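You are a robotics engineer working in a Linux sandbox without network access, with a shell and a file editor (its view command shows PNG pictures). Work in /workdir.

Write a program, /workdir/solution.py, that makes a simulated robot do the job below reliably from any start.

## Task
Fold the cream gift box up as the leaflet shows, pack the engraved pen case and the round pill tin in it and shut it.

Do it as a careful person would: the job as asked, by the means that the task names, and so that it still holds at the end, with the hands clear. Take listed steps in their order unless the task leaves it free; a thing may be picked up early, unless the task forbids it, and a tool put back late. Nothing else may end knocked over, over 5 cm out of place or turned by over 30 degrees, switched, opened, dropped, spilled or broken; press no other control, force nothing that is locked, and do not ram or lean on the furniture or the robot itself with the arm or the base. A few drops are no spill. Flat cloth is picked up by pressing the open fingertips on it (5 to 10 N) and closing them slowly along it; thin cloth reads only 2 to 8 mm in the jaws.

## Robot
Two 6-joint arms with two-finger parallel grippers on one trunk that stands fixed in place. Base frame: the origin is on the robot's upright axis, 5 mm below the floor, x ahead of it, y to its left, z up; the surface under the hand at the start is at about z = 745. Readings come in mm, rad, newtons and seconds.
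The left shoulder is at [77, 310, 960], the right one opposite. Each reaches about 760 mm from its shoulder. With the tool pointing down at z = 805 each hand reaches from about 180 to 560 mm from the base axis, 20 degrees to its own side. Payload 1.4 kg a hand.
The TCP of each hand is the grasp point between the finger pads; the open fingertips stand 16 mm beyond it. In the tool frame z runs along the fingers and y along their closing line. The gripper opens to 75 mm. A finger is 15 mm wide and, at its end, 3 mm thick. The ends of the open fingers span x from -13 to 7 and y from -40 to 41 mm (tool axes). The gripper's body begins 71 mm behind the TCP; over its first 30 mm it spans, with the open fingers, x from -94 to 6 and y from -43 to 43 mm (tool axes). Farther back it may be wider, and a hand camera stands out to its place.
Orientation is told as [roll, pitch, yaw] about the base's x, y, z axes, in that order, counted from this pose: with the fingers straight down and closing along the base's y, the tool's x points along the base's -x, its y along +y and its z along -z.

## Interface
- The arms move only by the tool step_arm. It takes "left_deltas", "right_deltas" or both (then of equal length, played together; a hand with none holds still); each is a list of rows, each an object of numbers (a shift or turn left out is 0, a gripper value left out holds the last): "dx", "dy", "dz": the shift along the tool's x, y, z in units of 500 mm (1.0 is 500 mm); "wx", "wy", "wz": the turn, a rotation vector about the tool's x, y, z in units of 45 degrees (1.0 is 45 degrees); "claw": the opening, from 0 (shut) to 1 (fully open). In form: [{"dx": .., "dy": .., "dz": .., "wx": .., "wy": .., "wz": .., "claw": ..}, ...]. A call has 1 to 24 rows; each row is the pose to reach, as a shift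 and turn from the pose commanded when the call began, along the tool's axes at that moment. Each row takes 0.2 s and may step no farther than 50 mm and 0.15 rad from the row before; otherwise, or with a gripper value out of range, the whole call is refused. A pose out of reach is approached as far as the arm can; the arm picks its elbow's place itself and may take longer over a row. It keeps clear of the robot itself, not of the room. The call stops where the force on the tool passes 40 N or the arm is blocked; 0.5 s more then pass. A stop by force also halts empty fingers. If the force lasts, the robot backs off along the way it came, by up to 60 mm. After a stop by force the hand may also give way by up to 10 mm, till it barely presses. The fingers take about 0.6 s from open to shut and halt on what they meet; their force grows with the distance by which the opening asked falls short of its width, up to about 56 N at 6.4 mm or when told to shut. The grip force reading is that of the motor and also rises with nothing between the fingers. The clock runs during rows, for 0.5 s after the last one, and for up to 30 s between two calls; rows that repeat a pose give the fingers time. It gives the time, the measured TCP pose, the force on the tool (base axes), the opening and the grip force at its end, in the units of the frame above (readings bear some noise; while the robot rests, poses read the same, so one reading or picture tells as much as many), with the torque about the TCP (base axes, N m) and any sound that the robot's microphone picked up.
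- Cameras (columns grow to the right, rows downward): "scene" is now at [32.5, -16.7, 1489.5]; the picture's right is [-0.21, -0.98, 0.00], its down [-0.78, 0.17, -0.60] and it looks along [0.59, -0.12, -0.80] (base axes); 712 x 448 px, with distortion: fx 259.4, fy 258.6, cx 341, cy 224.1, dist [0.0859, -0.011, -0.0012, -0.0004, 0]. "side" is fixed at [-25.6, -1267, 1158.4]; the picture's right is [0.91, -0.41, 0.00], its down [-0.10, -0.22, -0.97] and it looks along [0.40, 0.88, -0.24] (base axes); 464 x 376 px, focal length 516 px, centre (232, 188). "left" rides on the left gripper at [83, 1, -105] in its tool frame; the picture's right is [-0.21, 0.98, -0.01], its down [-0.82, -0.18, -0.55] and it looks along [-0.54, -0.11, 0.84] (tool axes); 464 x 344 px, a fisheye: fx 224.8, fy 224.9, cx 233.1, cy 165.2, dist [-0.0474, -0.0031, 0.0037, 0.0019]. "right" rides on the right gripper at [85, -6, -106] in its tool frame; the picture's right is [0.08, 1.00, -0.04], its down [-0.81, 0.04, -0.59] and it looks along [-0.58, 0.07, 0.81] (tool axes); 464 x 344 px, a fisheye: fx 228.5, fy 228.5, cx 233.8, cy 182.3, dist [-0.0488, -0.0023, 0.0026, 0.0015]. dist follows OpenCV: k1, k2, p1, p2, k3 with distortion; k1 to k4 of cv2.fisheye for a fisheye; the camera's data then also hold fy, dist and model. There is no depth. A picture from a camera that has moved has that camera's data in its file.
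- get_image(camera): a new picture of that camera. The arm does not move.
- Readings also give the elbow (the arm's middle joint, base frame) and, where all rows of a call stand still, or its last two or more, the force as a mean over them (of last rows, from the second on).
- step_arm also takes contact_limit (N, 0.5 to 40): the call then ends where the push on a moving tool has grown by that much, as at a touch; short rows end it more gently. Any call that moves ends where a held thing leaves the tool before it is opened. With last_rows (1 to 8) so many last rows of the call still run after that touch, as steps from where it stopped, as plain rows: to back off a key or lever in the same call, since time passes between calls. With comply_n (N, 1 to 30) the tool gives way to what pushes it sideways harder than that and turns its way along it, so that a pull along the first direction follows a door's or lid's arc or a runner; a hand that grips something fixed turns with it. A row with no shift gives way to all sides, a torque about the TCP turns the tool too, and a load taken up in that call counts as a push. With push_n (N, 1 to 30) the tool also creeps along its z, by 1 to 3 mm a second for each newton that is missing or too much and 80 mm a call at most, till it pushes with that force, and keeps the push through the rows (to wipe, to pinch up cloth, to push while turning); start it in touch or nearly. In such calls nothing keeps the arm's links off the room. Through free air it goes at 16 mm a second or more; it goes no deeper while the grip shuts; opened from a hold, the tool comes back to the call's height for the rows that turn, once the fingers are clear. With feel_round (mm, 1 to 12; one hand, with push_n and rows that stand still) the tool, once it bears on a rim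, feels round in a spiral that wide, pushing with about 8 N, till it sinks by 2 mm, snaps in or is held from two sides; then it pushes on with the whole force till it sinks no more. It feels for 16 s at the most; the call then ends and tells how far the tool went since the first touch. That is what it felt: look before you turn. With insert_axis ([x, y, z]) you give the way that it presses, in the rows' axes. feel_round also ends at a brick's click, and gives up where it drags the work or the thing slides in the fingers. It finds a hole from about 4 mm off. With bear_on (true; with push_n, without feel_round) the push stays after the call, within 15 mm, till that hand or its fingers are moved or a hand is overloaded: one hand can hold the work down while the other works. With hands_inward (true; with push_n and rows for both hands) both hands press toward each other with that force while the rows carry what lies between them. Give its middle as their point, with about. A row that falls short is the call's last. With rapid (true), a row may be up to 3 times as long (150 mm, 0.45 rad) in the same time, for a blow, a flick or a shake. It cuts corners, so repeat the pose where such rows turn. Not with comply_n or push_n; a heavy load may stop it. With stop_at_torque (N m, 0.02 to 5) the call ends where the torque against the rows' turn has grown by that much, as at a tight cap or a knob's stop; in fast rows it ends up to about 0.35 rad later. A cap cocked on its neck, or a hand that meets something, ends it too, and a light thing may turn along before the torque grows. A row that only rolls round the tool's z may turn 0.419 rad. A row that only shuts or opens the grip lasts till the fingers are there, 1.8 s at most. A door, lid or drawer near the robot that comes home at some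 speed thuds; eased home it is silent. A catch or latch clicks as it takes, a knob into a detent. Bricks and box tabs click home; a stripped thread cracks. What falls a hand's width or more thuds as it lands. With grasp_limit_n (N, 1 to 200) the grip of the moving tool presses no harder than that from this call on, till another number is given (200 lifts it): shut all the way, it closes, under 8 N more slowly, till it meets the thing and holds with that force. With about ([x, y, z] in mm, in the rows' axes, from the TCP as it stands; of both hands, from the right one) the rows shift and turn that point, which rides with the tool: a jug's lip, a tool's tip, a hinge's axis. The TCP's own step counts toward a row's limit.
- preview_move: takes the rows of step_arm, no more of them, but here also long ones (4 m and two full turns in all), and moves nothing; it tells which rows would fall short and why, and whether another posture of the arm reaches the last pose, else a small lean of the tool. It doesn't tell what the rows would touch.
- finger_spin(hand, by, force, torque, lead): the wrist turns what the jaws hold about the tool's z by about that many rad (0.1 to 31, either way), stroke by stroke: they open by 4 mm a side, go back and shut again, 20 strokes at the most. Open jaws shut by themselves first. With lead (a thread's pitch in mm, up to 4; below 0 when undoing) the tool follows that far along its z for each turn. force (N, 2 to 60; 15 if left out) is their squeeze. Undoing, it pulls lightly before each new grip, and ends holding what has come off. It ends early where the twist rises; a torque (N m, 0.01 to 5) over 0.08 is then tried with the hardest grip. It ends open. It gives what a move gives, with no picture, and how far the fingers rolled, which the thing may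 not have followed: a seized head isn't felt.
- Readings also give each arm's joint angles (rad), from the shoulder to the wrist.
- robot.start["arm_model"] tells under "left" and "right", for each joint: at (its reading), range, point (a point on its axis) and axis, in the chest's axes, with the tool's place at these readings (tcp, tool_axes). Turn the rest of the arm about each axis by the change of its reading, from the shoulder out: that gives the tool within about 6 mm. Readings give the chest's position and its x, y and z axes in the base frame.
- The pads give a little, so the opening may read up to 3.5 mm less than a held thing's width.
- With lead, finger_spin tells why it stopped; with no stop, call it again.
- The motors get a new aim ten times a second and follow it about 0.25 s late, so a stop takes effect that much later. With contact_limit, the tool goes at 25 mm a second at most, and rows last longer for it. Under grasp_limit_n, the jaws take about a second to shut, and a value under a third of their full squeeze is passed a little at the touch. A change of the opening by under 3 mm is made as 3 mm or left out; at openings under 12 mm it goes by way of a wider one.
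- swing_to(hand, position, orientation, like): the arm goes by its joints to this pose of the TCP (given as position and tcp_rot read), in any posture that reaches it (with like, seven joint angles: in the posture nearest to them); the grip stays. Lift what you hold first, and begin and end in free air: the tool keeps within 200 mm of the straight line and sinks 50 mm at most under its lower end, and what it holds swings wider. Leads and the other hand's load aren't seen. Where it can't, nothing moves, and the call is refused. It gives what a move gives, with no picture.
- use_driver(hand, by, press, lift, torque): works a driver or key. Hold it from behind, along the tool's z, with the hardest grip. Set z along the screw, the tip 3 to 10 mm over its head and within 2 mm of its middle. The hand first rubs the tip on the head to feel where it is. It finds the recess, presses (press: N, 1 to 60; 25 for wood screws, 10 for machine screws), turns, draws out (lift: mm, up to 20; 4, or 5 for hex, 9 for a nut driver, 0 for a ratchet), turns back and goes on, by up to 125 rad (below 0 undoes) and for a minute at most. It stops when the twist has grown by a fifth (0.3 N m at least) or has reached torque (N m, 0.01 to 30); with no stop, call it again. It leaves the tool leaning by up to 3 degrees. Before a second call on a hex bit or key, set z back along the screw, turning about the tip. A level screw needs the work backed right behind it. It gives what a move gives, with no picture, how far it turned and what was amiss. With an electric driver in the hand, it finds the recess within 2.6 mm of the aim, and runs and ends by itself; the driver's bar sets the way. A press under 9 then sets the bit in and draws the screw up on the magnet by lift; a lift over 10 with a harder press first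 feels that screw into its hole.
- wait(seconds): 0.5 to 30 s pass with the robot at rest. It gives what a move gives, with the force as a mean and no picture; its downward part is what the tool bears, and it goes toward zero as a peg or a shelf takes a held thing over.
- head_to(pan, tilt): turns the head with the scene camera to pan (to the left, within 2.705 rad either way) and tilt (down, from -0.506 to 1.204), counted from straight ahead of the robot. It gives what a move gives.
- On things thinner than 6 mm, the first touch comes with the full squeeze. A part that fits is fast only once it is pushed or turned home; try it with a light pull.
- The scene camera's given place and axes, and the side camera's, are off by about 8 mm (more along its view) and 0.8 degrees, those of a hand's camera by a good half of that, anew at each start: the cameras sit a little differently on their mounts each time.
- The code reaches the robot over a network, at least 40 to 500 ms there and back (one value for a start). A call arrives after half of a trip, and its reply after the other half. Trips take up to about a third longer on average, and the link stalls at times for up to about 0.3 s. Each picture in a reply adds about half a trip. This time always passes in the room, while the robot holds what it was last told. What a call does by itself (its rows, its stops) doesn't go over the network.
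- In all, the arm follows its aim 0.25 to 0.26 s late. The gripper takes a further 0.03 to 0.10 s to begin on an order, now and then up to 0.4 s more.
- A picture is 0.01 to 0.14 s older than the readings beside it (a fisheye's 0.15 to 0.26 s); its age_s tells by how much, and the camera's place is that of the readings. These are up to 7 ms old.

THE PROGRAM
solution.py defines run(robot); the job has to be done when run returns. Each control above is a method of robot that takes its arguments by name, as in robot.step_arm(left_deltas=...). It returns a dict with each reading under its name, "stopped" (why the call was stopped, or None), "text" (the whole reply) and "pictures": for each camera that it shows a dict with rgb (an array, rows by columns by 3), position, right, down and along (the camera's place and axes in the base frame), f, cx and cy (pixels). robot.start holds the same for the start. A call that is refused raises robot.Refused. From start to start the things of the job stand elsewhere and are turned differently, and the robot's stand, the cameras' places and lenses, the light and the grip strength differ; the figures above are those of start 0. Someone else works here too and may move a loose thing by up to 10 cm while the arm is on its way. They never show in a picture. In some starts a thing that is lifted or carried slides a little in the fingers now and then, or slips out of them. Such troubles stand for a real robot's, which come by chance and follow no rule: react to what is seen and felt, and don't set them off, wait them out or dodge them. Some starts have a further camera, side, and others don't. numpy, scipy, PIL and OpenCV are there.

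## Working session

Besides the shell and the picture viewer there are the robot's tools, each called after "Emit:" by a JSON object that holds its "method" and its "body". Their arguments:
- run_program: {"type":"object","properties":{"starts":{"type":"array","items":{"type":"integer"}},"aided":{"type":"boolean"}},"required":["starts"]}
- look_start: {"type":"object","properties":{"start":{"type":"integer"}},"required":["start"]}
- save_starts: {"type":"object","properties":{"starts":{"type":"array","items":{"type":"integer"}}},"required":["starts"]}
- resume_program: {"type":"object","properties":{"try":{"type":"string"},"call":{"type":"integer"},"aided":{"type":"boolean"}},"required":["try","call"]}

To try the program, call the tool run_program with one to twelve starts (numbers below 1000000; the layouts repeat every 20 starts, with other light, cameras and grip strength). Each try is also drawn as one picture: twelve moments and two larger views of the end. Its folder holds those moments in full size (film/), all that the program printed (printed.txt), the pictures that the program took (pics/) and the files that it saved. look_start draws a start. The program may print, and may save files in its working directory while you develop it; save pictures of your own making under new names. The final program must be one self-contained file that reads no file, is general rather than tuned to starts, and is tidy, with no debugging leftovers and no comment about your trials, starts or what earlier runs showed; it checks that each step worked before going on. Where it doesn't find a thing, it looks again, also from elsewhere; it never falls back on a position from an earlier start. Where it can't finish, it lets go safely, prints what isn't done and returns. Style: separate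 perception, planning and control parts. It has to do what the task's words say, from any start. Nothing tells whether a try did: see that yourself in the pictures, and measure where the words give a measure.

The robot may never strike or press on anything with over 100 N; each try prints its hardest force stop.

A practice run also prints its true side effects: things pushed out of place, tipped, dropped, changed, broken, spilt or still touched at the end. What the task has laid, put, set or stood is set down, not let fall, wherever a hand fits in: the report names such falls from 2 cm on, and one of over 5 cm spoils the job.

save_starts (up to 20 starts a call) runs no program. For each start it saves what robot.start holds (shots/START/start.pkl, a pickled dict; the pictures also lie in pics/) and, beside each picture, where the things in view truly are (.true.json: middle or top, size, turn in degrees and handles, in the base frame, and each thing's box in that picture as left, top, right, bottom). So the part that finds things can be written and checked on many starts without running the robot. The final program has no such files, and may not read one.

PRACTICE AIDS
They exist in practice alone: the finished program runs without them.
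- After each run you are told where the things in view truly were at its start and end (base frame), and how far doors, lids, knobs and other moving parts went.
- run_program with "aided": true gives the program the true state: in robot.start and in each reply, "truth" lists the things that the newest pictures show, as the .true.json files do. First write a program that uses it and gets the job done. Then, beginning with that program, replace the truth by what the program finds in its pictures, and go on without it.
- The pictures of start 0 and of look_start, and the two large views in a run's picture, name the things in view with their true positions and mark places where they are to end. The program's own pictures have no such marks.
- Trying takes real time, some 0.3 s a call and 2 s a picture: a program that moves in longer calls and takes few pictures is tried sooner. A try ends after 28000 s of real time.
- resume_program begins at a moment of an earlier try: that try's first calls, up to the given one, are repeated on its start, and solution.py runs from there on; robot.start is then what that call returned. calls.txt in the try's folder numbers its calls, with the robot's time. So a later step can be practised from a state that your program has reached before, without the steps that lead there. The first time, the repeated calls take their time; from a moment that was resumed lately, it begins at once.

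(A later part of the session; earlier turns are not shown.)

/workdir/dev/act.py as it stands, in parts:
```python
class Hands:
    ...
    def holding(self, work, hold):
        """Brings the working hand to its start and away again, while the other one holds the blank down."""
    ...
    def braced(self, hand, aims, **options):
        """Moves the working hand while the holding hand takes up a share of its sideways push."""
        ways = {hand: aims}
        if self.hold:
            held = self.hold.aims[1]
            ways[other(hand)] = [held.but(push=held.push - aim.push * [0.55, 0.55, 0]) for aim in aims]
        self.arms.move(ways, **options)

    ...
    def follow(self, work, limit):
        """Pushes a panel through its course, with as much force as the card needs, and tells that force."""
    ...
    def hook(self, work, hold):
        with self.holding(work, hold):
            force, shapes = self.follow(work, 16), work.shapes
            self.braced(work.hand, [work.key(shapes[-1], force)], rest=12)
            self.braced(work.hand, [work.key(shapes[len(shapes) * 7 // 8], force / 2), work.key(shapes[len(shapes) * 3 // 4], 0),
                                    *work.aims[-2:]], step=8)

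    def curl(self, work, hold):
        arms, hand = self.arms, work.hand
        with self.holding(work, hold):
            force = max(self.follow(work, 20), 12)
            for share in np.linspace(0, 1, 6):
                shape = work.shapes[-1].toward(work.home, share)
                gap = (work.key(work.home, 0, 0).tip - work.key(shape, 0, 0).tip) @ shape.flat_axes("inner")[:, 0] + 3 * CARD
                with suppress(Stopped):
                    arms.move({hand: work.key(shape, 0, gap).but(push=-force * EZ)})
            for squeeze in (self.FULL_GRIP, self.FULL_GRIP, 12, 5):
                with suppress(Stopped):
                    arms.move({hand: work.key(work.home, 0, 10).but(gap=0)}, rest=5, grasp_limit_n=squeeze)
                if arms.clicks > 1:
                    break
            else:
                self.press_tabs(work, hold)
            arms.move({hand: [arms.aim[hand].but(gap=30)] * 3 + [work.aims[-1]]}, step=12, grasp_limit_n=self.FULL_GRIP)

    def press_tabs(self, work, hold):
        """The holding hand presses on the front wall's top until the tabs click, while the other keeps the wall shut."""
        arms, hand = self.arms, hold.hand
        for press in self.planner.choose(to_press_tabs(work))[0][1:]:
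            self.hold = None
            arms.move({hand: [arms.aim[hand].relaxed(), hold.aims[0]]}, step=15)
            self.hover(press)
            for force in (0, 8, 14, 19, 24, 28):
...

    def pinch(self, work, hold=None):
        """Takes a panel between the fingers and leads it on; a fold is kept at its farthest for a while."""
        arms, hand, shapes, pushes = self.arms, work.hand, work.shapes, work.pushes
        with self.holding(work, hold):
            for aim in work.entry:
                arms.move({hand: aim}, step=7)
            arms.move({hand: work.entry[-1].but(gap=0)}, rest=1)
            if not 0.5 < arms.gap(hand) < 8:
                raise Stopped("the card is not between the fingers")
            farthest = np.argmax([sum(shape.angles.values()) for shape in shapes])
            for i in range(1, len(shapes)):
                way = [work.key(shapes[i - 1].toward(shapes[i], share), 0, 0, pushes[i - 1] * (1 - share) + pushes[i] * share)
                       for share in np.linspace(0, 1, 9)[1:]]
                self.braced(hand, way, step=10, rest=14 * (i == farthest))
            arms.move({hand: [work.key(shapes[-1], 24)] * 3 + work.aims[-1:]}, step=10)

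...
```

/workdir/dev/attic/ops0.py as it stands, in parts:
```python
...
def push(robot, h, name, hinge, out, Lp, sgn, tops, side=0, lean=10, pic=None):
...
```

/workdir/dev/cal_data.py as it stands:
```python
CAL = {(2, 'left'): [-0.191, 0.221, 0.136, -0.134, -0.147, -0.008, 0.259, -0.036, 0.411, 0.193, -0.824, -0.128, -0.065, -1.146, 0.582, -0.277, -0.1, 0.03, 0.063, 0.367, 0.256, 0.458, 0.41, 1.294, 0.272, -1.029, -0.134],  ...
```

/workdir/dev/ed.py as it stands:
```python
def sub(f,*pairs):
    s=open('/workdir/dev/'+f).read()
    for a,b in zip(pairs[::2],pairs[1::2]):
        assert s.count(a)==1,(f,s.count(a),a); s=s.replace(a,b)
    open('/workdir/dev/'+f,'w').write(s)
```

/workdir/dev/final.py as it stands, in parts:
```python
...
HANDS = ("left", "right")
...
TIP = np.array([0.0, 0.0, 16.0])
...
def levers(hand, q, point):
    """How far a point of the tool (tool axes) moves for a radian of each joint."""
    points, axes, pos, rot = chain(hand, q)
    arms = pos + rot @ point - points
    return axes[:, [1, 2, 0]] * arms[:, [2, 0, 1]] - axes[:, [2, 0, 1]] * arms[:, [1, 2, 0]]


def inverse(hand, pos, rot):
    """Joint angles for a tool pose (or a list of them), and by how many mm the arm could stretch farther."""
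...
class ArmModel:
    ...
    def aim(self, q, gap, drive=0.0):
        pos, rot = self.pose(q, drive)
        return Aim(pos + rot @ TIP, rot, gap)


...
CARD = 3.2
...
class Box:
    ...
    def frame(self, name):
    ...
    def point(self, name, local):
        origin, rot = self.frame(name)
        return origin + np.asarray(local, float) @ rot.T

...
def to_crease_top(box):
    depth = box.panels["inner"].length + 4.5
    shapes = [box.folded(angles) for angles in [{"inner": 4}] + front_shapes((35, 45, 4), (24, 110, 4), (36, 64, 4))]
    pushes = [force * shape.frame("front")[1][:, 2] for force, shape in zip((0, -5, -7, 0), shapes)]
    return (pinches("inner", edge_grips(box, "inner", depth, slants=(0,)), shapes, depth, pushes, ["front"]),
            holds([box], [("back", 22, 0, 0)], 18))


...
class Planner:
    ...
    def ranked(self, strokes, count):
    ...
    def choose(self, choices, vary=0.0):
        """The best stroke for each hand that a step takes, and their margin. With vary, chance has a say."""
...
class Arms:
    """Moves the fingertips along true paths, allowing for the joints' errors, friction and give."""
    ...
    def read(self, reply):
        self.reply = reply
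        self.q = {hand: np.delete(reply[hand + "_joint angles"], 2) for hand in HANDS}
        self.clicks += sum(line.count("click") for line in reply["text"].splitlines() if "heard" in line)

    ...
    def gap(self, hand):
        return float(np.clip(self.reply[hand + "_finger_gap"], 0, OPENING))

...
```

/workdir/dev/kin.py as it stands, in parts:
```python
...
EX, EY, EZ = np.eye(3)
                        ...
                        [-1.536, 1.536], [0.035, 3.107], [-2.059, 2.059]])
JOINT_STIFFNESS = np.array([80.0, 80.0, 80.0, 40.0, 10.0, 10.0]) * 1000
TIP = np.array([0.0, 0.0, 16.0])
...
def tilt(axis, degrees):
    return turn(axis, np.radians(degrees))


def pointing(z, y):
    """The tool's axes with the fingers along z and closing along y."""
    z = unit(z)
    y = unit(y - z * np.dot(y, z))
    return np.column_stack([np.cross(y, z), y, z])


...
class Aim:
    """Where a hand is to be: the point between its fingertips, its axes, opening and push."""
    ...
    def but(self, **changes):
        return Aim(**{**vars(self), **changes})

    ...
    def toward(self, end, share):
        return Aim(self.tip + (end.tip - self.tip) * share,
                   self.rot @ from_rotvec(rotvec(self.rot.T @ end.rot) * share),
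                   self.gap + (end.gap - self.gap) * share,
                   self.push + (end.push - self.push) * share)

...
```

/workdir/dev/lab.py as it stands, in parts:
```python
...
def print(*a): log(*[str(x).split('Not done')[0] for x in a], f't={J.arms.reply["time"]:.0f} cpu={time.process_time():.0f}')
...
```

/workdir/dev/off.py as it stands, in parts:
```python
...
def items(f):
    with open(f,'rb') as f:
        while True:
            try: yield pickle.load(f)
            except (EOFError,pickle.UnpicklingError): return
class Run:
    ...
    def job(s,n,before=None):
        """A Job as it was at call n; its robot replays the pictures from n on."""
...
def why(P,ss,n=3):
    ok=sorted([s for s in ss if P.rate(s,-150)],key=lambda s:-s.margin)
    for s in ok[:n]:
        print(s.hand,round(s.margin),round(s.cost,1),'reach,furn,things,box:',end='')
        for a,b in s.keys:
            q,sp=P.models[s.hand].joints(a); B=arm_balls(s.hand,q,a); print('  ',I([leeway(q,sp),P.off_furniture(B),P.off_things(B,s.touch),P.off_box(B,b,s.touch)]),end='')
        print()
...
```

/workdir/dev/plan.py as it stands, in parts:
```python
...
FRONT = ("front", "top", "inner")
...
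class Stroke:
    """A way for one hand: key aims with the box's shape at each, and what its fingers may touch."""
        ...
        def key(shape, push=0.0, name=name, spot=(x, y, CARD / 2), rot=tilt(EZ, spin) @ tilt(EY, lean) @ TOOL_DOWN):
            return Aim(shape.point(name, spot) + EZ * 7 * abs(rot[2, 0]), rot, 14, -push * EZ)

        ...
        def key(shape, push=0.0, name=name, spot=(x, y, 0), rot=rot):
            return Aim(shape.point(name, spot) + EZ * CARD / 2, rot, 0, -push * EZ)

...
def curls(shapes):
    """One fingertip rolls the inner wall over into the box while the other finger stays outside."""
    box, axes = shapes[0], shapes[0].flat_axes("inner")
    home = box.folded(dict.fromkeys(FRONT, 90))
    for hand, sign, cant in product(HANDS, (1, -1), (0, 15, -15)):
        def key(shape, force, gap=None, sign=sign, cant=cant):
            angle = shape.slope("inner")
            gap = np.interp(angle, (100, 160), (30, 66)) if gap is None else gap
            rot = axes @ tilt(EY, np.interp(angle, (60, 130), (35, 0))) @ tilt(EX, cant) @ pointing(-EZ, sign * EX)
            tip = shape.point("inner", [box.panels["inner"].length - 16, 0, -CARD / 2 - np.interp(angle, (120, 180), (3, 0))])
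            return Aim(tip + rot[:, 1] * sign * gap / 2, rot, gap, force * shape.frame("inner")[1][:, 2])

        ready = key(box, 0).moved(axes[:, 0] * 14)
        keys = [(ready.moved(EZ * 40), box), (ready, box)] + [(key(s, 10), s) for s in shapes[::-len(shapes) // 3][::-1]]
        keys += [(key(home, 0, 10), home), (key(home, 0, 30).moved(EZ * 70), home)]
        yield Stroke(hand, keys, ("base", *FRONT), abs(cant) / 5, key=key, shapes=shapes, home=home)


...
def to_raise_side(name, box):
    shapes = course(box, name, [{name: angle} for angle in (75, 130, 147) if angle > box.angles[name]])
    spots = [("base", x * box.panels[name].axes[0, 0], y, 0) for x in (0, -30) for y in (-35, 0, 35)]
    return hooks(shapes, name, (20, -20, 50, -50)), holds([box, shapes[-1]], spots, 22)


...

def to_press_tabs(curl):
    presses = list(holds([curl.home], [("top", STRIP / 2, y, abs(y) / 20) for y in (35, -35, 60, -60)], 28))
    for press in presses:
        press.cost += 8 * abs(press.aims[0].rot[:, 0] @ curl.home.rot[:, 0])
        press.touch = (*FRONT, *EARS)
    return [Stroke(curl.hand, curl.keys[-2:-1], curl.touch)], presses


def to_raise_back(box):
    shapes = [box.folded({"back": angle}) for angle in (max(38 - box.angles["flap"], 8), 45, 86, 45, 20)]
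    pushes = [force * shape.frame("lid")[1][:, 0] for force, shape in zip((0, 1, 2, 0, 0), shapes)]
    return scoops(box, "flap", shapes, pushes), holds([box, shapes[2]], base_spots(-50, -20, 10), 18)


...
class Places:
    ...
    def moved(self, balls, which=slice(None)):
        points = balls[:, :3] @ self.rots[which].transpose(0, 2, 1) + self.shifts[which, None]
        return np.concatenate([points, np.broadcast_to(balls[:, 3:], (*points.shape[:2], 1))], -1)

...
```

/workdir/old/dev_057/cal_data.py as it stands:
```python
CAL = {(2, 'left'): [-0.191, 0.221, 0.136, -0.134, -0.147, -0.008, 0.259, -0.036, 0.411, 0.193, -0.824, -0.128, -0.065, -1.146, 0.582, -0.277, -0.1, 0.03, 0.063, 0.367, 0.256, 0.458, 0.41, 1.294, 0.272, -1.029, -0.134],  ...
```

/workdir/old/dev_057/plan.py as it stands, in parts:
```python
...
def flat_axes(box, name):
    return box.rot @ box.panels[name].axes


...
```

```bash
cd /workdir/dev && python - <<'E'
exec(open('/workdir/dev/off.py').read())
from scipy.optimize import least_squares
np.set_printoptions(precision=2,suppress=True)
for rn in ('063:2','063:5','063:7','063:17'):
    R=Run(rn); rows=[]
    for n in sorted(R.L):
        if R.L[n][1]!='step_arm' or n<110 or R.L[n][3]['stopped'] or 395<n<600: continue
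        A=R.job(n).arms
        for h in HANDS:
            g=A.aim[h].gap
            if A.aim[h].push.any() and (abs(g-50)<1e-6 or (g==0 and A.gap(h)<0.3)):
                rows.append((h,g,inverse(h,A.sent[h].pos,A.sent[h].rot)[0]-A.q[h],A.drive[h].copy(),levers(h,A.q[h],TIP)/1000))
    for g in (0,50):
        rs=[r for r in rows if abs(r[1]-g)<1]
        sig=np.array([.004,.008,.006,.008,.01,.01])
        def res(x):
            K=np.array([80,80,80,x[0],x[1],x[1]]); o=[]
            for h,_,d,dr,j in rs:
                t=(d+Arms.DROOP-dr*Arms.FRICTION*(g>0))/sig; M=j/K[:,None]/sig[:,None]
                o.append(M@np.linalg.lstsq(M,t,rcond=None)[0]-t)
            return np.ravel(o)
        s=least_squares(res,[20,10],loss='soft_l1'); print(rn,g,len(rs),s.x,'%.2f'%s.fun.std(),'%.2f'%res([40,10]).std())
E
```

```text
063:2 0 205 [13.71  9.45] 0.43 1.31
063:2 50 91 [9.64 9.  ] 0.70 2.84
063:5 0 194 [ 9.14 10.7 ] 0.57 1.31
063:5 50 47 [11.07 10.72] 0.62 1.91
063:7 0 124 [10.83 11.26] 0.54 1.78
063:7 50 32 [ 8.26 11.08] 0.49 1.91
063:17 0 140 [14.52 11.06] 0.47 1.30
063:17 50 32 [14.83 11.6 ] 0.55 1.93
```

```bash
cd /workdir/dev && cp -r ../dev ../old/dev_063 && python - <<'E'
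from ed import sub
sub('kin.py','80.0, 80.0, 80.0, 40.0, 10.0, 10.0','80.0, 80.0, 80.0, 10.0, 10.0, 10.0')
sub('plan.py','for angle in (75, 130, 147) if','for angle in (75, 130, 158) if',
'''            tip = shape.point("inner", [box.panels["inner"].length - 16, 0, -CARD / 2 - np.interp(angle, (120, 180), (3, 0))])
            return Aim(tip + rot[:, 1] * sign * gap / 2, rot, gap, force * shape.frame("inner")[1][:, 2])
''','''            tip = shape.point("inner", [28, 0, -CARD / 2 - np.interp(angle, (120, 180), (3, 0))])
            return Aim(tip + rot[:, 1] * sign * gap / 2, rot, gap, force * shape.frame("inner")[1][:, 2])

        def press(lean, force, sign=sign, cant=cant):
            rot = axes @ tilt(EY, lean) @ tilt(EX, cant) @ pointing(-EZ, sign * EX)
            tip, gap = home.point("inner", [-2, 0, -CARD / 2]) + 28 * rot[:, 2], 16 + 0.6 * lean
            return Aim(tip + rot[:, 1] * sign * gap / 2, rot, gap, 7 * axes[:, 0] - force * EZ)
''',
'''[(key(s, 10), s) for s in shapes[::-len(shapes) // 3][::-1]]
        keys += [(key(home, 0, 10), home), (key(home, 0, 30).moved(EZ * 70), home)]
        yield Stroke(hand, keys, ("base", *FRONT), abs(cant) / 5, key=key, shapes=shapes, home=home)''',
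'''[(key(s, 7), s) for s in shapes[::-len(shapes) // 3][::-1]]
        keys += [(key(home, 0, 10), home), (press(25, 30), home), (key(home, 0, 30).moved(EZ * 70), home)]
        yield Stroke(hand, keys, ("base", *FRONT), abs(cant) / 5, key=key, press=press, shapes=shapes, home=home)''')
s=open('plan.py').read(); a=s.index('def to_press_tabs'); b=s.index('def to_raise_back'); open('plan.py','w').write(s[:a]+s[b:])
s=open('act.py').read(); a=s.index('    def curl('); b=s.index('    def pinch(')
open('act.py','w').write(s[:a]+'''    def curl(self, work, hold):
        """Rolls the inner wall over, pinches it against the front wall and presses it down until its tabs click."""
        arms, hand, home = self.arms, work.hand, work.home

        def until_click(aim, **options):
            if not arms.clicks:
                with suppress(Stopped):
                    self.braced(hand, [aim], step=8, **options)

        with self.holding(work, hold):
            arms.clicks = 0
            self.follow(work, 14)
            for share in np.linspace(0, 1, 6):
                shape = work.shapes[-1].toward(home, share)
                gap = (work.key(home, 0, 0).tip - work.key(shape, 0, 0).tip) @ shape.flat_axes("inner")[:, 0] + 3 * CARD
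                until_click(work.key(shape, 0, gap).but(push=-(5 + 7 * share) * EZ))
            for squeeze, force in ((50, 12), (50, 12), (20, 12), (20, 18), (20, 24), (20, 12)):
                until_click(work.key(home, 0, 10).but(gap=0, push=-force * EZ), rest=2, grasp_limit_n=squeeze)
            until_click(work.key(home, 0, 10).but(gap=0, push=work.press(0, 7).push))
            for lean, force in ((0, 7), (12, 10), (25, 15), (25, 20), (25, 25), (25, 30)):
                until_click(work.press(lean, force), rest=1)
            loose = work.key(home, 0, 10).but(gap=34, rot=arms.aim[hand].rot)
            self.braced(hand, [loose.but(gap=arms.aim[hand].gap), loose, loose, work.aims[-1]], step=12, grasp_limit_n=self.FULL_GRIP)

'''+s[b:])
sub('act.py','self.follow(work, 16)','self.follow(work, 14)')
E
cat simall; cat lab.py | head -60; time bash simall 2>&1 | cut -c1-230
```

```text
cd /workdir/dev; echo ${@:-$(seq 0 19)} | tr ' ' '\n' | xargs -P2 -I{} sh -c 'python3 sim.py {} > /tmp/sim{}.txt 2>&1'; for i in ${@:-$(seq 0 19)}; do tr '\n' ' ' < /tmp/sim$i.txt | sed 's/The box is folded, packed and shut./OK/; s/Not done.*lid\.//; s/  */ /g'; echo; done


import pickle, time, builtins, traceback, zlib
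np.set_printoptions(precision=1, suppress=True, linewidth=200)
SHORT = {'lid flap':'flap','right front ear':'front ear-','left front ear':'front ear+','right back ear':'back ear-','left back ear':'back ear+','left lid wing':'wing+','right lid wing':'wing-','lid':'lid','inner wall':'inner','wall top':'top','front wall':'front','back wall':'back','left side':'side+','right side':'side-','engraved pen case':'pen case','round pill tin':'pill tin'}
def nick(k): return k.replace('ront ear', 'e').replace('ack ear', 'e').replace('side', 's').replace('wing', 'w')
def log(*a, end='\n'):
    with open('out.txt', 'a') as f: builtins.print(*a, file=f, end=end)
class Rec:
    def __init__(s, robot):
        s.r = robot; s.start = START; s.Refused = robot.Refused; s.n = globals().get('RESUME_N', -1) + 1; s.T = {}; s.f = open('log.pkl', 'wb'); s.state = lambda: None; s.peak = {}
        s.note('start', {}, dict(START, truth=globals().get('RESUME_T', START.get('truth'))))
    def note(s, name, kw, r):
        for t in r.get('truth') or []:
            k = t['name'].replace('cream gift box', '').strip(); k = SHORT.get(k, k); s.T[k] = dict(t, n=s.n)
            if 'now' in t: s.peak[k] = max(s.peak.get(k, 0), t['now'])
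        for l in r.get('text', '').split('\n'):
            if 'heard' in l: log(f'({l.strip()[:30]} #{s.n})', end=' ')
        pickle.dump((s.n, name, kw, r, s.state()), s.f); s.f.flush()
    def __getattr__(s, name):
        def f(**kw):
            r = getattr(s.r, name)(**kw); s.n += 1; s.note(name, kw, r); return r
        return f
def label(step): return (step.func.__name__[3:7] + ':' + nick(step.args[0])) if hasattr(step, 'func') else step.__name__[3:]
def wrap(cls, name, after=None, before=None):
    f = getattr(cls, name)
    def g(*a, **k):
        if before: before(*a, **k)
        r = f(*a, **k)
        if after: after(r, *a, **k)
        return r
    setattr(cls, name, g)
def snapshot(e=None):
    w, A, E = J.world, J.arms, J.eyes; b = w.box
    S = dict(box=(b.size, b.origin, b.yaw, b.angles), table=vars(w.table), things={k: (t.size, t.centre, t.yaw) for k, t in w.things.items()}, scores={h: A.models[h].scores for h in HANDS},
             cam=(E.first.pos, E.first.rot, E.first.bloom), sent={h: vars(a) for h, a in A.sent.items()}, aim={h: vars(a) for h, a in A.aim.items()}, drive=A.drive, gauge=G, stage=STAGE[0], clicks=A.clicks, expected=e and (e.size, e.origin, e.yaw, e.angles))
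    with open('states.pkl', 'ab') as f: pickle.dump((R.n, S), f)
def restore():
    S = pickle.loads(zlib.decompress(RESUME)); w, A, E = J.world, J.arms, J.eyes
    w.box = Box(*S['box']); w.table = Table.__new__(Table); vars(w.table).update(S['table']); w.things = {k: Thing(*t) for k, t in S['things'].items()}; w.doubt = 0
    for h in HANDS: A.models[h].set(S['scores'][h]); A.sent[h] = Aim(**S['sent'][h]); A.aim[h] = Aim(**S['aim'][h])
    A.drive, A.clicks = S['drive'], S['clicks']; G.update(S['gauge']); E.first = World(); E.first.pos, E.first.rot, E.first.bloom = S['cam']; E.height, E.rim = w.box.origin[2], Rim(w.box)
    for k in list(J.stages)[:max(S['stage'], 1)]: del J.stages[k]
G = {'seen': {}}; STAGE = [0]
def own(c): return turn(EZ, G['yaw']) @ (np.array(c) - G['true']) + G['mine']
def tracked(r, E, expected):
    b, T = J.world.box, R.T; o = []
    for k, a in b.angles.items():
        t = T.get(k, {}).get('now', a); old = G['seen'].get(k, (0, 0))
        if abs(t - old[0]) > 3 or abs(a - old[1]) > 4 or abs(expected.angles[k] - old[1]) > 8:
            o.append(f"{nick(k)}={t:.0f}" + (f"^{R.peak[k]:.0f}" if R.peak.get(k, 0) > t + 8 else '') + (f"~{a:.0f}" if abs(a - t) > 3 else '')); G['seen'][k] = t, a
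    if '' in T and np.linalg.norm((b.origin - own(T['']['centre']))[:2]) > 2.5: o.append(f"poserr{(b.origin - own(T['']['centre']))[:2]}")
    if np.linalg.norm(b.origin - expected.origin) > 8 or abs(b.yaw - expected.yaw) > .05: o.append('at %.0f,%.0f,%.0f' % (*b.origin[:2], np.degrees(b.yaw)))
    m = misfit(G.pop('view'), b)
    if m.sum() > 5: o.append(f'misfit{m}')
    R.peak.clear(); log('->', *o, f'#{R.n}'); snapshot(expected)
def adopted(r, E, b):
    T = R.T.get('')
    if T: G.update(true=np.array(T['centre']), mine=b.origin, yaw=(b.yaw - np.radians(T['yaw'])) % (2 * np.pi) - np.pi)
def found(r, E, name, hand=None, near=None):
0: [lift:s+>371,81,-8] [turn:be->381,38,5] [crease_top>none] crease_top=2 [lift:w->404,42,9] [fold:w+>414,40,-16] [fold:w->421,34,1] OK shut 532 calls 1341 s, cpu 12 
1: [lift:s+>341,35,17] [turn:fe->389,52,0] [turn:be+>368,33,-0] [lift:w->420,46,-0] OK shut 519 calls 1322 s, cpu 10 
2: [turn:fe->395,92,7] [turn:be+>326,88,3] [turn:be->363,89,3] OK shut 513 calls 1291 s, cpu 10 
3: [lift:s+>358,76,7] <pen case>375,-530> [turn:fe->375,60,0] [crease_top>none] crease_top=2 [lift:w->376,67,7] OK shut 519 calls 1310 s, cpu 10 
4: [lift:s->drag401,-11,-1] <pen case>305,-530> [lift:s+>372,87,-4] [turn:be+>356,47,-0] [turn:be->370,28,5] [crease_top>none] crease_top=3 [fold:w+>399,68,-13] [fold:w->378,70,12] [shut>368,75,-2] OK shut 567 calls 1424 s, cpu 14
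5: [lift:s+>397,106,-2] [turn:be+>366,28,-0] [turn:be->361,15,4] [crease_top>386,15,-17] [lift:w->406,106,11] [fold:w+>355,97,-6] [fold:w->367,54,15] [shut>360,73,-0] OK shut 563 calls 1413 s, cpu 14 
6: [lift:s+>377,79,-6] [crease_top>none] crease_top=5 [lift:w->378,84,5] OK shut 498 calls 1257 s, cpu 9 
7: [rais:s+>drag323,52,-25] [lift:s->378,65,-23] [turn:fe+>377,93,-11] [turn:be+>336,-107,-17] <pen case>550,-390> [turn:be->375,60,-0] [crease_top>none] crease_top=4 OK shut 535 calls 1370 s, cpu 14 
8: [lift:s+>407,154,1] <pen case>480,-390> [turn:be+>366,28,-0] [lift:w->415,48,12] [fold:w+>397,25,-13] [fold:w->382,55,10] OK shut 535 calls 1350 s, cpu 12 
9: [lift:s->376,111,-13] [turn:be+>348,67,-2] [turn:be->384,183,-6] [crease_top>none] crease_top=4 [lift:w->379,203,-1] [raise_back>324,170,7] [fold:w+>356,-38,-8] [fold:w->359,-18,12] <pen case>375,-460> [shut>375,60,0] OK shut 5
10: [lift:s->376,33,-16] [turn:be->382,65,-5] [lift:w->387,70,-2] [fold:w+>361,103,-7] [fold:w->355,110,14] OK shut 532 calls 1347 s, cpu 13 
11: [lift:s+>384,68,-7] [lift:w->388,49,1] OK shut 504 calls 1277 s, cpu 8 
12: [lift:s->376,33,-16] [turn:fe+>356,36,-9] [turn:be->373,103,-2] [lift:w->375,84,1] OK shut 515 calls 1298 s, cpu 10 
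13: [lift:s+>377,79,-6] [rais:s+>344,62,8] [turn:fe->375,60,0] [crease_top>none] crease_top=4 OK shut 506 calls 1283 s, cpu 11 
14: [lift:s->392,-20,-9] <pen case>340,-600> [turn:fe+>374,-9,-7] [turn:be->400,-35,-5] [crease_top>375,60,-0] [lift:w+>353,54,0] [lift:w->363,-130,5] [raise_back>358,-28,2] [fold:w+>319,-24,4] [fold:w->372,32,14] [shut>358,83,-2]
15: [lift:s+>383,93,-4] [turn:be+>368,36,-3] [lift:w->395,35,2] OK shut 509 calls 1296 s, cpu 8 
16: [lift:s->387,45,6] [turn:be+>342,50,1] [turn:be->356,52,10] OK shut 504 calls 1285 s, cpu 10 
17: [turn:fe->377,-3,-176] [crease_top>336,-21,-175] crease_top=4 [lift:w+>394,-63,-188] [fold:w->329,-84,-177] OK shut 522 calls 1320 s, cpu 11 
18: [lift:s->396,91,-2] [turn:fe+>376,87,1] [turn:be+>329,92,1] [turn:be->375,84,1] OK shut 529 calls 1338 s, cpu 10 
19: [rais:s+>drag300,42,11] [lift:s->387,28,-17] [turn:fe+>340,38,-14] [turn:be->475,149,-37] [lift:inner>427,130,-21] [crease_top>341,-19,-20] [lift:w->478,302,-25] [raise_back>317,58,4] <pill tin>270,355> [fold:w+>463,153,-37] [
real	2m5.837s
user	3m57.706s
sys	0m3.666s
```

```bash
cd /workdir/dev && grep -c "folded, packed" /tmp/sim{9,14,19}.txt; tail -c 200 /tmp/sim19.txt; sed -n 56,62p off.py; python - <<'E'
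exec(open('/workdir/dev/off.py').read())
R=Run('063:7'); J=R.job(390); P=J.planner; b=J.world.box; print({k:round(v) for k,v in b.angles.items() if v>3})
w,h=[list(s) for s in to_crease_top(b)]
print([ (s.hand,round(s.margin)) for s in P.ranked(w,4)], [(s.hand,round(s.margin)) for s in P.ranked(h,6)]); s,m=P.choose(to_crease_top(b)); print(m,[x.margin for x in s]); why(P,s)
E
bash mk lab.py
```

```text
/tmp/sim9.txt:1
/tmp/sim14.txt:1
/tmp/sim19.txt:1
21] [crease_top>341,-19,-20] [lift:w->478,302,-25] [raise_back>317,58,4] <pill tin>270,355> [fold:w+>463,153,-37] [shut>375,60,-0] The box is folded, packed and shut.
   shut 592 calls 1529 s, cpu 16
def why(P,ss,n=3):
    ok=sorted([s for s in ss if P.rate(s,-150)],key=lambda s:-s.margin)
    for s in ok[:n]:
        print(s.hand,round(s.margin),round(s.cost,1),'reach,furn,things,box:',end='')
        for a,b in s.keys:
            q,sp=P.models[s.hand].joints(a); B=arm_balls(s.hand,q,a); print('  ',I([leeway(q,sp),P.off_furniture(B),P.off_things(B,s.touch),P.off_box(B,b,s.touch)]),end='')
        print()
{'inner': 9, 'side+': 84, 'front ear+': 89, 'back ear+': 95, 'side-': 76, 'front ear-': 91, 'back ear-': 90}
[] [('right', 25), ('right', 25), ('right', 25), ('right', 25), ('right', 25), ('right', 25)]
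-1 []
```

Emit:
{"method": "run_program", "body": {"starts": [2,5,7,17], "aided": true}}

```text
start 2: the program ran to its end; ended at 2003 s after 747 calls; force stops 0; side effects: gift box hangs over the edge; picture: runs/064_start2/film.png
truly, at the start (base frame, mm): cream gift box middle [381.0, 112.0, 740.0], turned -168.0 degrees; engraved pen case middle [459.0, -290.0, 749.0], turned 173.0 degrees; cream gift box inside top [381.0, 110.0, 742.0], turned -168.0 degrees; round pill tin middle [393.0, 386.0, 748.0], turned 4.0 degrees; cream gift box wall top middle [354.0, 241.0, 740.0], turned to -0.0 degrees (shut 90.0, open 0.0); cream gift box front wall middle [360.0, 215.0, 740.0], turned to -0.0 degrees (shut 90.0, open 0.0); cream gift box inner wall middle [349.0, 267.0, 740.0], turned to 0.0 degrees (shut 90.0, open 0.0); cream gift box left front ear middle [478.0, 242.0, 740.0], turned to -0.0 degrees (shut 90.0, open 0.0); cream gift box right front ear middle [240.0, 193.0, 740.0], turned to -0.0 degrees (shut 90.0, open 0.0); cream gift box left side middle [500.0, 136.0, 740.0], turned to 0.0 degrees (shut 90.0, open 0.0); cream gift box right side middle [262.0, 88.0, 740.0], turned to 0.0 degrees (shut 90.0, open 0.0); cream gift box back wall middle [402.0, 9.0, 740.0], turned to -0.0 degrees (shut 90.0, open 0.0); cream gift box left back ear middle [521.0, 34.0, 740.0], turned to 0.0 degrees (shut 90.0, open 0.0); cream gift box right back ear middle [283.0, -15.0, 740.0], turned to 0.0 degrees (shut 90.0, open 0.0); cream gift box lid flap middle [441.0, -182.0, 740.0], turned to 0.0 degrees (shut 90.0, open 0.0); cream gift box lid middle [422.0, -89.0, 740.0], turned to 0.0 degrees (shut 90.0, open 0.0)
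truly, at the end (base frame, mm): cream gift box middle [249.0, 162.0, 740.0], turned -122.0 degrees; engraved pen case middle [307.0, 137.0, 752.0], turned -119.0 degrees; cream gift box inside top [250.0, 161.0, 742.0], turned -122.0 degrees; round pill tin middle [269.0, 160.0, 751.0], turned 16.0 degrees; cream gift box left side middle [301.0, 246.0, 764.0], turned to 88.7 degrees (shut 90.0, open 0.0); cream gift box left front ear middle [219.0, 262.0, 764.0], turned to 89.6 degrees (shut 90.0, open 0.0); cream gift box left back ear middle [361.0, 180.0, 764.0], turned to 72.5 degrees (shut 90.0, open 0.0); cream gift box wall top middle [182.0, 204.0, 787.0], turned to 80.6 degrees (shut 90.0, open 0.0)
truly, parts that move: cream gift box wall top turns from 90 (shut) to 0 (open) degrees: -0 at the start, -1.3 to 97.7 on the way, 80.6 at the end; cream gift box front wall turns from 90 (shut) to 0 (open) degrees: -0 at the start, -0.5 to 90.6 on the way, 89.5 at the end; cream gift box inner wall turns from 90 (shut) to 0 (open) degrees: 0 at the start, 0 to 108.7 on the way, 98.4 at the end; cream gift box left front ear turns from 90 (shut) to 0 (open) degrees: -0 at the start, -9 to 156.2 on the way, 89.6 at the end; cream gift box right front ear turns from 90 (shut) to 0 (open) degrees: -0 at the start, -19.4 to 157.2 on the way, 89.6 at the end; cream gift box left side turns from 90 (shut) to 0 (open) degrees: 0 at the start, 0 to 138.8 on the way, 88.7 at the end; cream gift box right side turns from 90 (shut) to 0 (open) degrees: 0 at the start, 0 to 143 on the way, 90.5 at the end; cream gift box back wall turns from 90 (shut) to 0 (open) degrees: -0 at the start, -0.2 to 77.3 on the way, 2.5 at the end

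start 5: the program ran to its end; ended at 1558 s after 682 calls; force stops 1, the hardest at 41 N; side effects: gift box hangs over the edge; picture: runs/064_start5/film.png
truly, at the start (base frame, mm): cream gift box middle [483.0, 115.0, 744.0], turned -178.0 degrees; engraved pen case middle [570.0, -352.0, 753.0], turned -76.0 degrees; cream gift box inside top [483.0, 113.0, 746.0], turned -178.0 degrees; round pill tin middle [433.0, 456.0, 753.0], turned 110.0 degrees; cream gift box right back ear middle [364.0, -2.0, 744.0], turned to 0.0 degrees (shut 90.0, open 0.0); cream gift box right lid wing middle [377.0, -114.0, 744.0], turned to 0.0 degrees (shut 90.0, open 0.0); cream gift box right side middle [361.0, 112.0, 744.0], turned to 0.0 degrees (shut 90.0, open 0.0); cream gift box right front ear middle [358.0, 225.0, 744.0], turned to -0.0 degrees (shut 90.0, open 0.0); cream gift box back wall middle [486.0, 1.0, 744.0], turned to -0.0 degrees (shut 90.0, open 0.0); cream gift box lid middle [489.0, -108.0, 744.0], turned to 0.0 degrees (shut 90.0, open 0.0); cream gift box front wall middle [480.0, 229.0, 744.0], turned to -0.0 degrees (shut 90.0, open 0.0); cream gift box wall top middle [479.0, 258.0, 744.0], turned to -0.0 degrees (shut 90.0, open 0.0); cream gift box lid flap middle [492.0, -212.0, 744.0], turned to 0.0 degrees (shut 90.0, open 0.0); cream gift box inner wall middle [478.0, 287.0, 744.0], turned to -0.0 degrees (shut 90.0, open 0.0); cream gift box left lid wing middle [600.0, -108.0, 744.0], turned to 0.0 degrees (shut 90.0, open 0.0); cream gift box left back ear middle [608.0, 5.0, 744.0], turned to 0.0 degrees (shut 90.0, open 0.0)
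truly, at the end (base frame, mm): cream gift box middle [338.0, 40.0, 744.0], turned -177.0 degrees; engraved pen case middle [570.0, -352.0, 753.0], turned -76.0 degrees; cream gift box inside top [338.0, 38.0, 746.0], turned -177.0 degrees; round pill tin middle [433.0, 456.0, 753.0], turned 110.0 degrees; cream gift box lid flap middle [355.0, -287.0, 744.0], turned to 0.0 degrees (shut 90.0, open 0.0); cream gift box inner wall middle [332.0, 165.0, 778.0], turned to 89.1 degrees (shut 90.0, open 0.0); cream gift box wall top middle [331.0, 181.0, 758.0], turned to 32.7 degrees (shut 90.0, open 0.0)
truly, parts that move: cream gift box right back ear turns from 90 (shut) to 0 (open) degrees: 0 at the start, -29.8 to 157.1 on the way, 89.7 at the end; cream gift box right lid wing turns from 90 (shut) to 0 (open) degrees: 0 at the start, 0 to 0 on the way, 0 at the end; cream gift box right side turns from 90 (shut) to 0 (open) degrees: 0 at the start, 0 to 147.2 on the way, 86.5 at the end; cream gift box right front ear turns from 90 (shut) to 0 (open) degrees: -0 at the start, -29.9 to 157.3 on the way, 90.2 at the end; cream gift box back wall turns from 90 (shut) to 0 (open) degrees: -0 at the start, -0.6 to 0.4 on the way, 0 at the end; cream gift box lid turns from 90 (shut) to 0 (open) degrees: 0 at the start, -0.1 to 0.6 on the way, -0 at the end; cream gift box front wall turns from 90 (shut) to 0 (open) degrees: -0 at the start, -0.3 to 90.5 on the way, 12.5 at the end; cream gift box wall top turns from 90 (shut) to 0 (open) degrees: -0 at the start, -1 to 97.6 on the way, 32.7 at the end

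start 7: the program ran to its end; ended at 1124 s after 454 calls; force stops 0; side effects: none; picture: runs/064_start7/film.png
truly, at the start (base frame, mm): cream gift box middle [360.0, 168.0, 750.0], turned 171.0 degrees; engraved pen case middle [490.0, -247.0, 759.0], turned 24.0 degrees; cream gift box inside top [360.0, 166.0, 752.0], turned 171.0 degrees; round pill tin middle [209.0, 352.0, 759.0], turned 171.0 degrees; cream gift box right front ear middle [262.0, 291.0, 750.0], turned to -0.0 degrees (shut 90.0, open 0.0); cream gift box front wall middle [378.0, 275.0, 750.0], turned to -0.0 degrees (shut 90.0, open 0.0); cream gift box right side middle [245.0, 186.0, 750.0], turned to 0.0 degrees (shut 90.0, open 0.0); cream gift box wall top middle [383.0, 305.0, 750.0], turned to -0.0 degrees (shut 90.0, open 0.0); cream gift box inner wall middle [387.0, 334.0, 750.0], turned to -0.0 degrees (shut 90.0, open 0.0); cream gift box right back ear middle [228.0, 80.0, 750.0], turned to 0.0 degrees (shut 90.0, open 0.0); cream gift box left front ear middle [493.0, 253.0, 750.0], turned to -0.0 degrees (shut 90.0, open 0.0); cream gift box back wall middle [343.0, 60.0, 750.0], turned to -0.0 degrees (shut 90.0, open 0.0); cream gift box left side middle [476.0, 149.0, 750.0], turned to 0.0 degrees (shut 90.0, open 0.0); cream gift box lid flap middle [310.0, -139.0, 750.0], turned to 0.0 degrees (shut 90.0, open 0.0); cream gift box left back ear middle [458.0, 43.0, 750.0], turned to 0.0 degrees (shut 90.0, open 0.0); cream gift box right lid wing middle [220.0, -28.0, 750.0], turned to 0.0 degrees (shut 90.0, open 0.0)
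truly, at the end (base frame, mm): cream gift box middle [397.0, 235.0, 751.0], turned 163.0 degrees; engraved pen case middle [490.0, -247.0, 759.0], turned 24.0 degrees; cream gift box inside top [397.0, 233.0, 752.0], turned 163.0 degrees; round pill tin middle [308.0, 522.0, 759.0], turned 126.0 degrees; cream gift box inner wall middle [438.0, 369.0, 815.0], turned to 8.7 degrees (shut 90.0, open 0.0); cream gift box wall top middle [433.0, 352.0, 791.0], turned to 0.1 degrees (shut 90.0, open 0.0); cream gift box right front ear middle [359.0, 328.0, 779.0], turned to 90.1 degrees (shut 90.0, open 0.0); cream gift box front wall middle [426.0, 331.0, 770.0], turned to 44.9 degrees (shut 90.0, open 0.0); cream gift box left front ear middle [481.0, 291.0, 779.0], turned to 89.9 degrees (shut 90.0, open 0.0); cream gift box right side middle [310.0, 261.0, 778.0], turned to 86.8 degrees (shut 90.0, open 0.0); cream gift box left side middle [485.0, 208.0, 778.0], turned to 85.9 degrees (shut 90.0, open 0.0); cream gift box right back ear middle [315.0, 178.0, 779.0], turned to 89.9 degrees (shut 90.0, open 0.0); cream gift box left back ear middle [434.0, 142.0, 780.0], turned to 89.2 degrees (shut 90.0, open 0.0)
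truly, parts that move: cream gift box right front ear turns from 90 (shut) to 0 (open) degrees: -0 at the start, -26.7 to 157.2 on the way, 90.1 at the end; cream gift box front wall turns from 90 (shut) to 0 (open) degrees: -0 at the start, -0.1 to 88.8 on the way, 44.9 at the end; cream gift box right side turns from 90 (shut) to 0 (open) degrees: 0 at the start, 0 to 145.9 on the way, 86.8 at the end; cream gift box wall top turns from 90 (shut) to 0 (open) degrees: -0 at the start, -0.2 to 9.5 on the way, 0.1 at the end; cream gift box inner wall turns from 90 (shut) to 0 (open) degrees: -0 at the start, -0 to 25.6 on the way, 8.7 at the end; cream gift box right back ear turns from 90 (shut) to 0 (open) degrees: 0 at the start, -26.6 to 156.7 on the way, 89.9 at the end; cream gift box left front ear turns from 90 (shut) to 0 (open) degrees: -0 at the start, -22.3 to 156.7 on the way, 89.9 at the end; cream gift box back wall turns from 90 (shut) to 0 (open) degrees: -0 at the start, -1.5 to 0.9 on the way, 0.2 at the end

start 17: the program ran to its end; ended at 1612 s after 749 calls; force stops 1, the hardest at 40 N; side effects: gift box hangs over the edge; picture: runs/064_start17/film.png
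truly, at the start (base frame, mm): cream gift box middle [424.0, 104.0, 737.0], turned 24.0 degrees; engraved pen case middle [435.0, -277.0, 746.0], turned -1.0 degrees; cream gift box inside top [423.0, 106.0, 739.0], turned 24.0 degrees; round pill tin middle [569.0, 345.0, 746.0], turned -81.0 degrees; cream gift box left front ear middle [351.0, -51.0, 737.0], turned to -0.0 degrees (shut 90.0, open 0.0); cream gift box left side middle [305.0, 51.0, 737.0], turned to 0.0 degrees (shut 90.0, open 0.0); cream gift box wall top middle [481.0, -24.0, 737.0], turned to -0.0 degrees (shut 90.0, open 0.0); cream gift box inner wall middle [493.0, -51.0, 737.0], turned to -0.0 degrees (shut 90.0, open 0.0); cream gift box lid flap middle [294.0, 394.0, 737.0], turned to 0.0 degrees (shut 90.0, open 0.0); cream gift box front wall middle [469.0, 3.0, 737.0], turned to -0.0 degrees (shut 90.0, open 0.0); cream gift box left back ear middle [261.0, 152.0, 737.0], turned to 0.0 degrees (shut 90.0, open 0.0); cream gift box lid middle [336.0, 302.0, 737.0], turned to -0.0 degrees (shut 90.0, open 0.0); cream gift box left lid wing middle [225.0, 256.0, 737.0], turned to 0.0 degrees (shut 90.0, open 0.0); cream gift box right lid wing middle [443.0, 354.0, 737.0], turned to 0.0 degrees (shut 90.0, open 0.0); cream gift box back wall middle [379.0, 205.0, 737.0], turned to -0.0 degrees (shut 90.0, open 0.0); cream gift box right front ear middle [588.0, 56.0, 737.0], turned to -0.0 degrees (shut 90.0, open 0.0)
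truly, at the end (base frame, mm): cream gift box middle [337.0, -1.0, 737.0], turned 2.0 degrees; engraved pen case middle [435.0, -276.0, 746.0], turned -1.0 degrees; cream gift box inside top [337.0, 0.0, 739.0], turned 2.0 degrees; round pill tin middle [569.0, 345.0, 746.0], turned -81.0 degrees; cream gift box lid flap middle [324.0, 315.0, 737.0], turned to 0.3 degrees (shut 90.0, open 0.0); cream gift box right lid wing middle [447.0, 223.0, 737.0], turned to 0.1 degrees (shut 90.0, open 0.0); cream gift box lid middle [328.0, 214.0, 737.0], turned to -0.0 degrees (shut 90.0, open 0.0); cream gift box inner wall middle [343.0, -127.0, 782.0], turned to 61.4 degrees (shut 90.0, open 0.0)
truly, parts that move: cream gift box left front ear turns from 90 (shut) to 0 (open) degrees: -0 at the start, -27.7 to 156.6 on the way, 89.4 at the end; cream gift box left side turns from 90 (shut) to 0 (open) degrees: 0 at the start, 0 to 146.2 on the way, 86.4 at the end; cream gift box wall top turns from 90 (shut) to 0 (open) degrees: -0 at the start, -0.5 to 99.4 on the way, 39.1 at the end; cream gift box inner wall turns from 90 (shut) to 0 (open) degrees: -0 at the start, -0 to 107.1 on the way, 61.4 at the end; cream gift box lid flap turns from 90 (shut) to 0 (open) degrees: 0 at the start, 0 to 0.3 on the way, 0.3 at the end; cream gift box front wall turns from 90 (shut) to 0 (open) degrees: -0 at the start, -1.5 to 90 on the way, 17.6 at the end; cream gift box left back ear turns from 90 (shut) to 0 (open) degrees: 0 at the start, -27.6 to 156.4 on the way, 89 at the end; cream gift box lid turns from 90 (shut) to 0 (open) degrees: -0 at the start, -0 to 1.2 on the way, -0 at the end
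```

```bash
cd /workdir/dev; bash out 4 all | grep -v "^turn\|^found\|carry\|^calib" | cut -c1-190 | awk '/^==/{n=0} {n++; if(n<=26 || /^==/) print}' | grep -v "^$" | head -75
```

```text
== 064_start2
0.94 0.54 cal [196.7 163.5 46.7] [377.5 115.9 739.7] 12 99396687799699677767877998777 #107 see case [9 -2] see tin [-3 2] 
lift:s+ l25 -> s+=16^36 #129
rais:s+ l12/25 -> s+=82^139~85 #161
lift:s- l17 -> s-=15^36 #179
rais:s- r11/25 -> s-=85^143 fe-=-7~0 be-=-7~0 #210
[turn:fe->388,90,3] -> #242
[turn:be+>314,94,5] -> #275
[turn:be->379,92,2] -> #306
lift:inner l16 -> inner=10^27 #347
raise_front l25/20 -> front=45^89 #370
crease_top l6/25 -> front=39 top=53^94 #390
curl_inner l15/17 STOP#409(1 (left): the held thing ) STOP#410(3 (left): the held thing ) STOP#411(6 (left): the held thing ) -> front=51^91 top=56^98~78 inner=37^67~13 fe+=87^100 #434
curl_inner l15/17 (heard: click, click #465) -> front=90 top=80^96 inner=98^109 s+=89 s-=89 #473
lift:w+ r25 -> w+=16^36 #493
lift:w- r17 -> w-=17^38 #514
lift:flap r25 -> flap=16^36 #531
raise_back r15/14 -> back=24^77 #558
fold:w+ r24/24 -> w+=87^151 #584
fold:w- r25/23 -> w-=85^150 #609
fold:flap r23/25 -> back=30 flap=52^94~57 #631
shut r25/25 see case [9 -2] <pen case>379,62> see case/r [13 2] see case [-1 45] -> #648
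see tin [-3 2] <pill tin>378,124> see tin/l NO see tin [-3 2] -> #658
<pill tin>378,124> see tin/l NO see tin [-3 2] -> #667
<pill tin>378,124> see tin/l NO see tin [-4 14] -> #682
<pill tin>378,124> see tin/l NO STOP#688(the thing is not between the fingers) see tin NO see tin NO see tin/l [-119 -49] -> #704
== 064_start5
0.98 0.56 cal [192.7 176.3 52 ] [492.3 114.5 742.6] 2 95899986868787689897996888966 #106 see case [8 -4] see tin [-2 1] 
lift:s- l25 -> s-=11^31 #126
rais:s- r25/25 -> s-=87^147~84 fe-=-14^0~0 be-=-14^0~0 #158
[lift:s+>396,91,-2] -> s-=84 #170
lift:s+ l25 -> s+=14^36 #190
rais:s+ l12/25 -> s+=85^144 fe+=-9^0~0 be+=-9^0~0 #224
[turn:be+>350,37,0] -> #276
lift:inner l19 -> inner=9^25~4 #332
lift:inner l17 -> inner=16^37~9 #349
raise_front l25/16 -> front=43^87 inner=12^25~17 #372
[crease_top>none] crease_top l3/25 -> front=38~42 top=53^94 inner=12~7 #390
curl_inner l18/17 STOP#409(1 (left): the held thing ) STOP#410(6 (left): the held thing ) -> front=51^90 top=57^98~88 inner=43^77~12 #434
curl_inner l18/17 -> front=52^90 top=54^89~96 inner=61^104~10 #478
curl_inner l16/15 STOP#515(3 (left): the force on th) -> front=52^86~47 top=33^55~85 inner=65^111~10 at 345,40,3 #523
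curl_inner l17/17 STOP#548(2 (left): the held thing ) -> front=30^61 top=25^58~84 inner=56^81~99 #561
curl_inner l18/17 -> front=15^30~12 top=33^73~28 inner=89^155~96 #603
raise_front l8/9 STOP#616(the card is not between the fingers) -> front=12 top=33^51~26 inner=89^133~97 be+=76^89~90 #628
raise_front l8/17 STOP#641(the card is not between the fingers) -> front=12 top=33^50~25 inner=89^134~98 #653
raise_front l8/9 STOP#666(the card is not between the fingers) -> front=12 top=33^51~25 inner=89^134~99 #678
Stopped because the front wall doesn't lock t=1558 cpu=54
== 064_start7
0.96 0.57 cal [181.2 164.9 54.2] [363.8 173.9 744.4] -8 99676767879867997967989798789 #105 see case [4 -3] see tin [-0 2] 
lift:s+ l25 -> s+=15^36 #127
[rais:s+>drag324,124,20] <pill tin>305,530> see tin/l NO see tin [-0 2] -> #134
<pill tin>305,530> see tin/l NO see tin [-0 2] -> #141
<pill tin>305,530> see tin/l NO see tin [-4 5] -> #154
-> at 344,139,7 #166
rais:s+ l17/11 -> s+=85^144 fe+=-9^0~0 be+=-9^0~0 #199
[lift:s->382,148,8] -> #210
lift:s- l23 -> s-=16^37 #228
rais:s- r13/22 -> s-=86^146 fe-=-11^0~0 be-=-11^0~0 #261
[turn:be+>373,217,-14] -> #312
[turn:be+>393,238,-16] -> #367
lift:inner l18 -> inner=9^26 #427
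raise_front l22/7 -> front=45^89~42 inner=9^21~13 #450
[crease_top>none] Stopped because there is no room for the hands t=1124 cpu=38
== 064_start17
0.56 0.77 cal [206.6 168 53.3] [427.3 104.2 736.3] 204 75667764974756655866889597957 #104 see case [1 -5] see tin [1 -3] 
lift:s+ l25 -> s+=14^36 #123
rais:s+ r24/25 -> s+=86^146 fe+=-12^0~0 be+=-12^0~0 #153
lift:s- l16 -> s-=14^34 #172
rais:s- l20/25 -> s-=86^146 fe-=-12^0~0 be-=-12^0~0 #205
[turn:fe->395,-28,187] -> #239
[turn:fe->353,-33,184] -> s-=82 #272
[turn:be+>375,-12,174] -> #323
[turn:be->344,-23,185] -> #374
lift:inner r14 -> inner=9^27 s-=86 #412
raise_front r13/8 -> front=46^90 be-=82~90 #435
```

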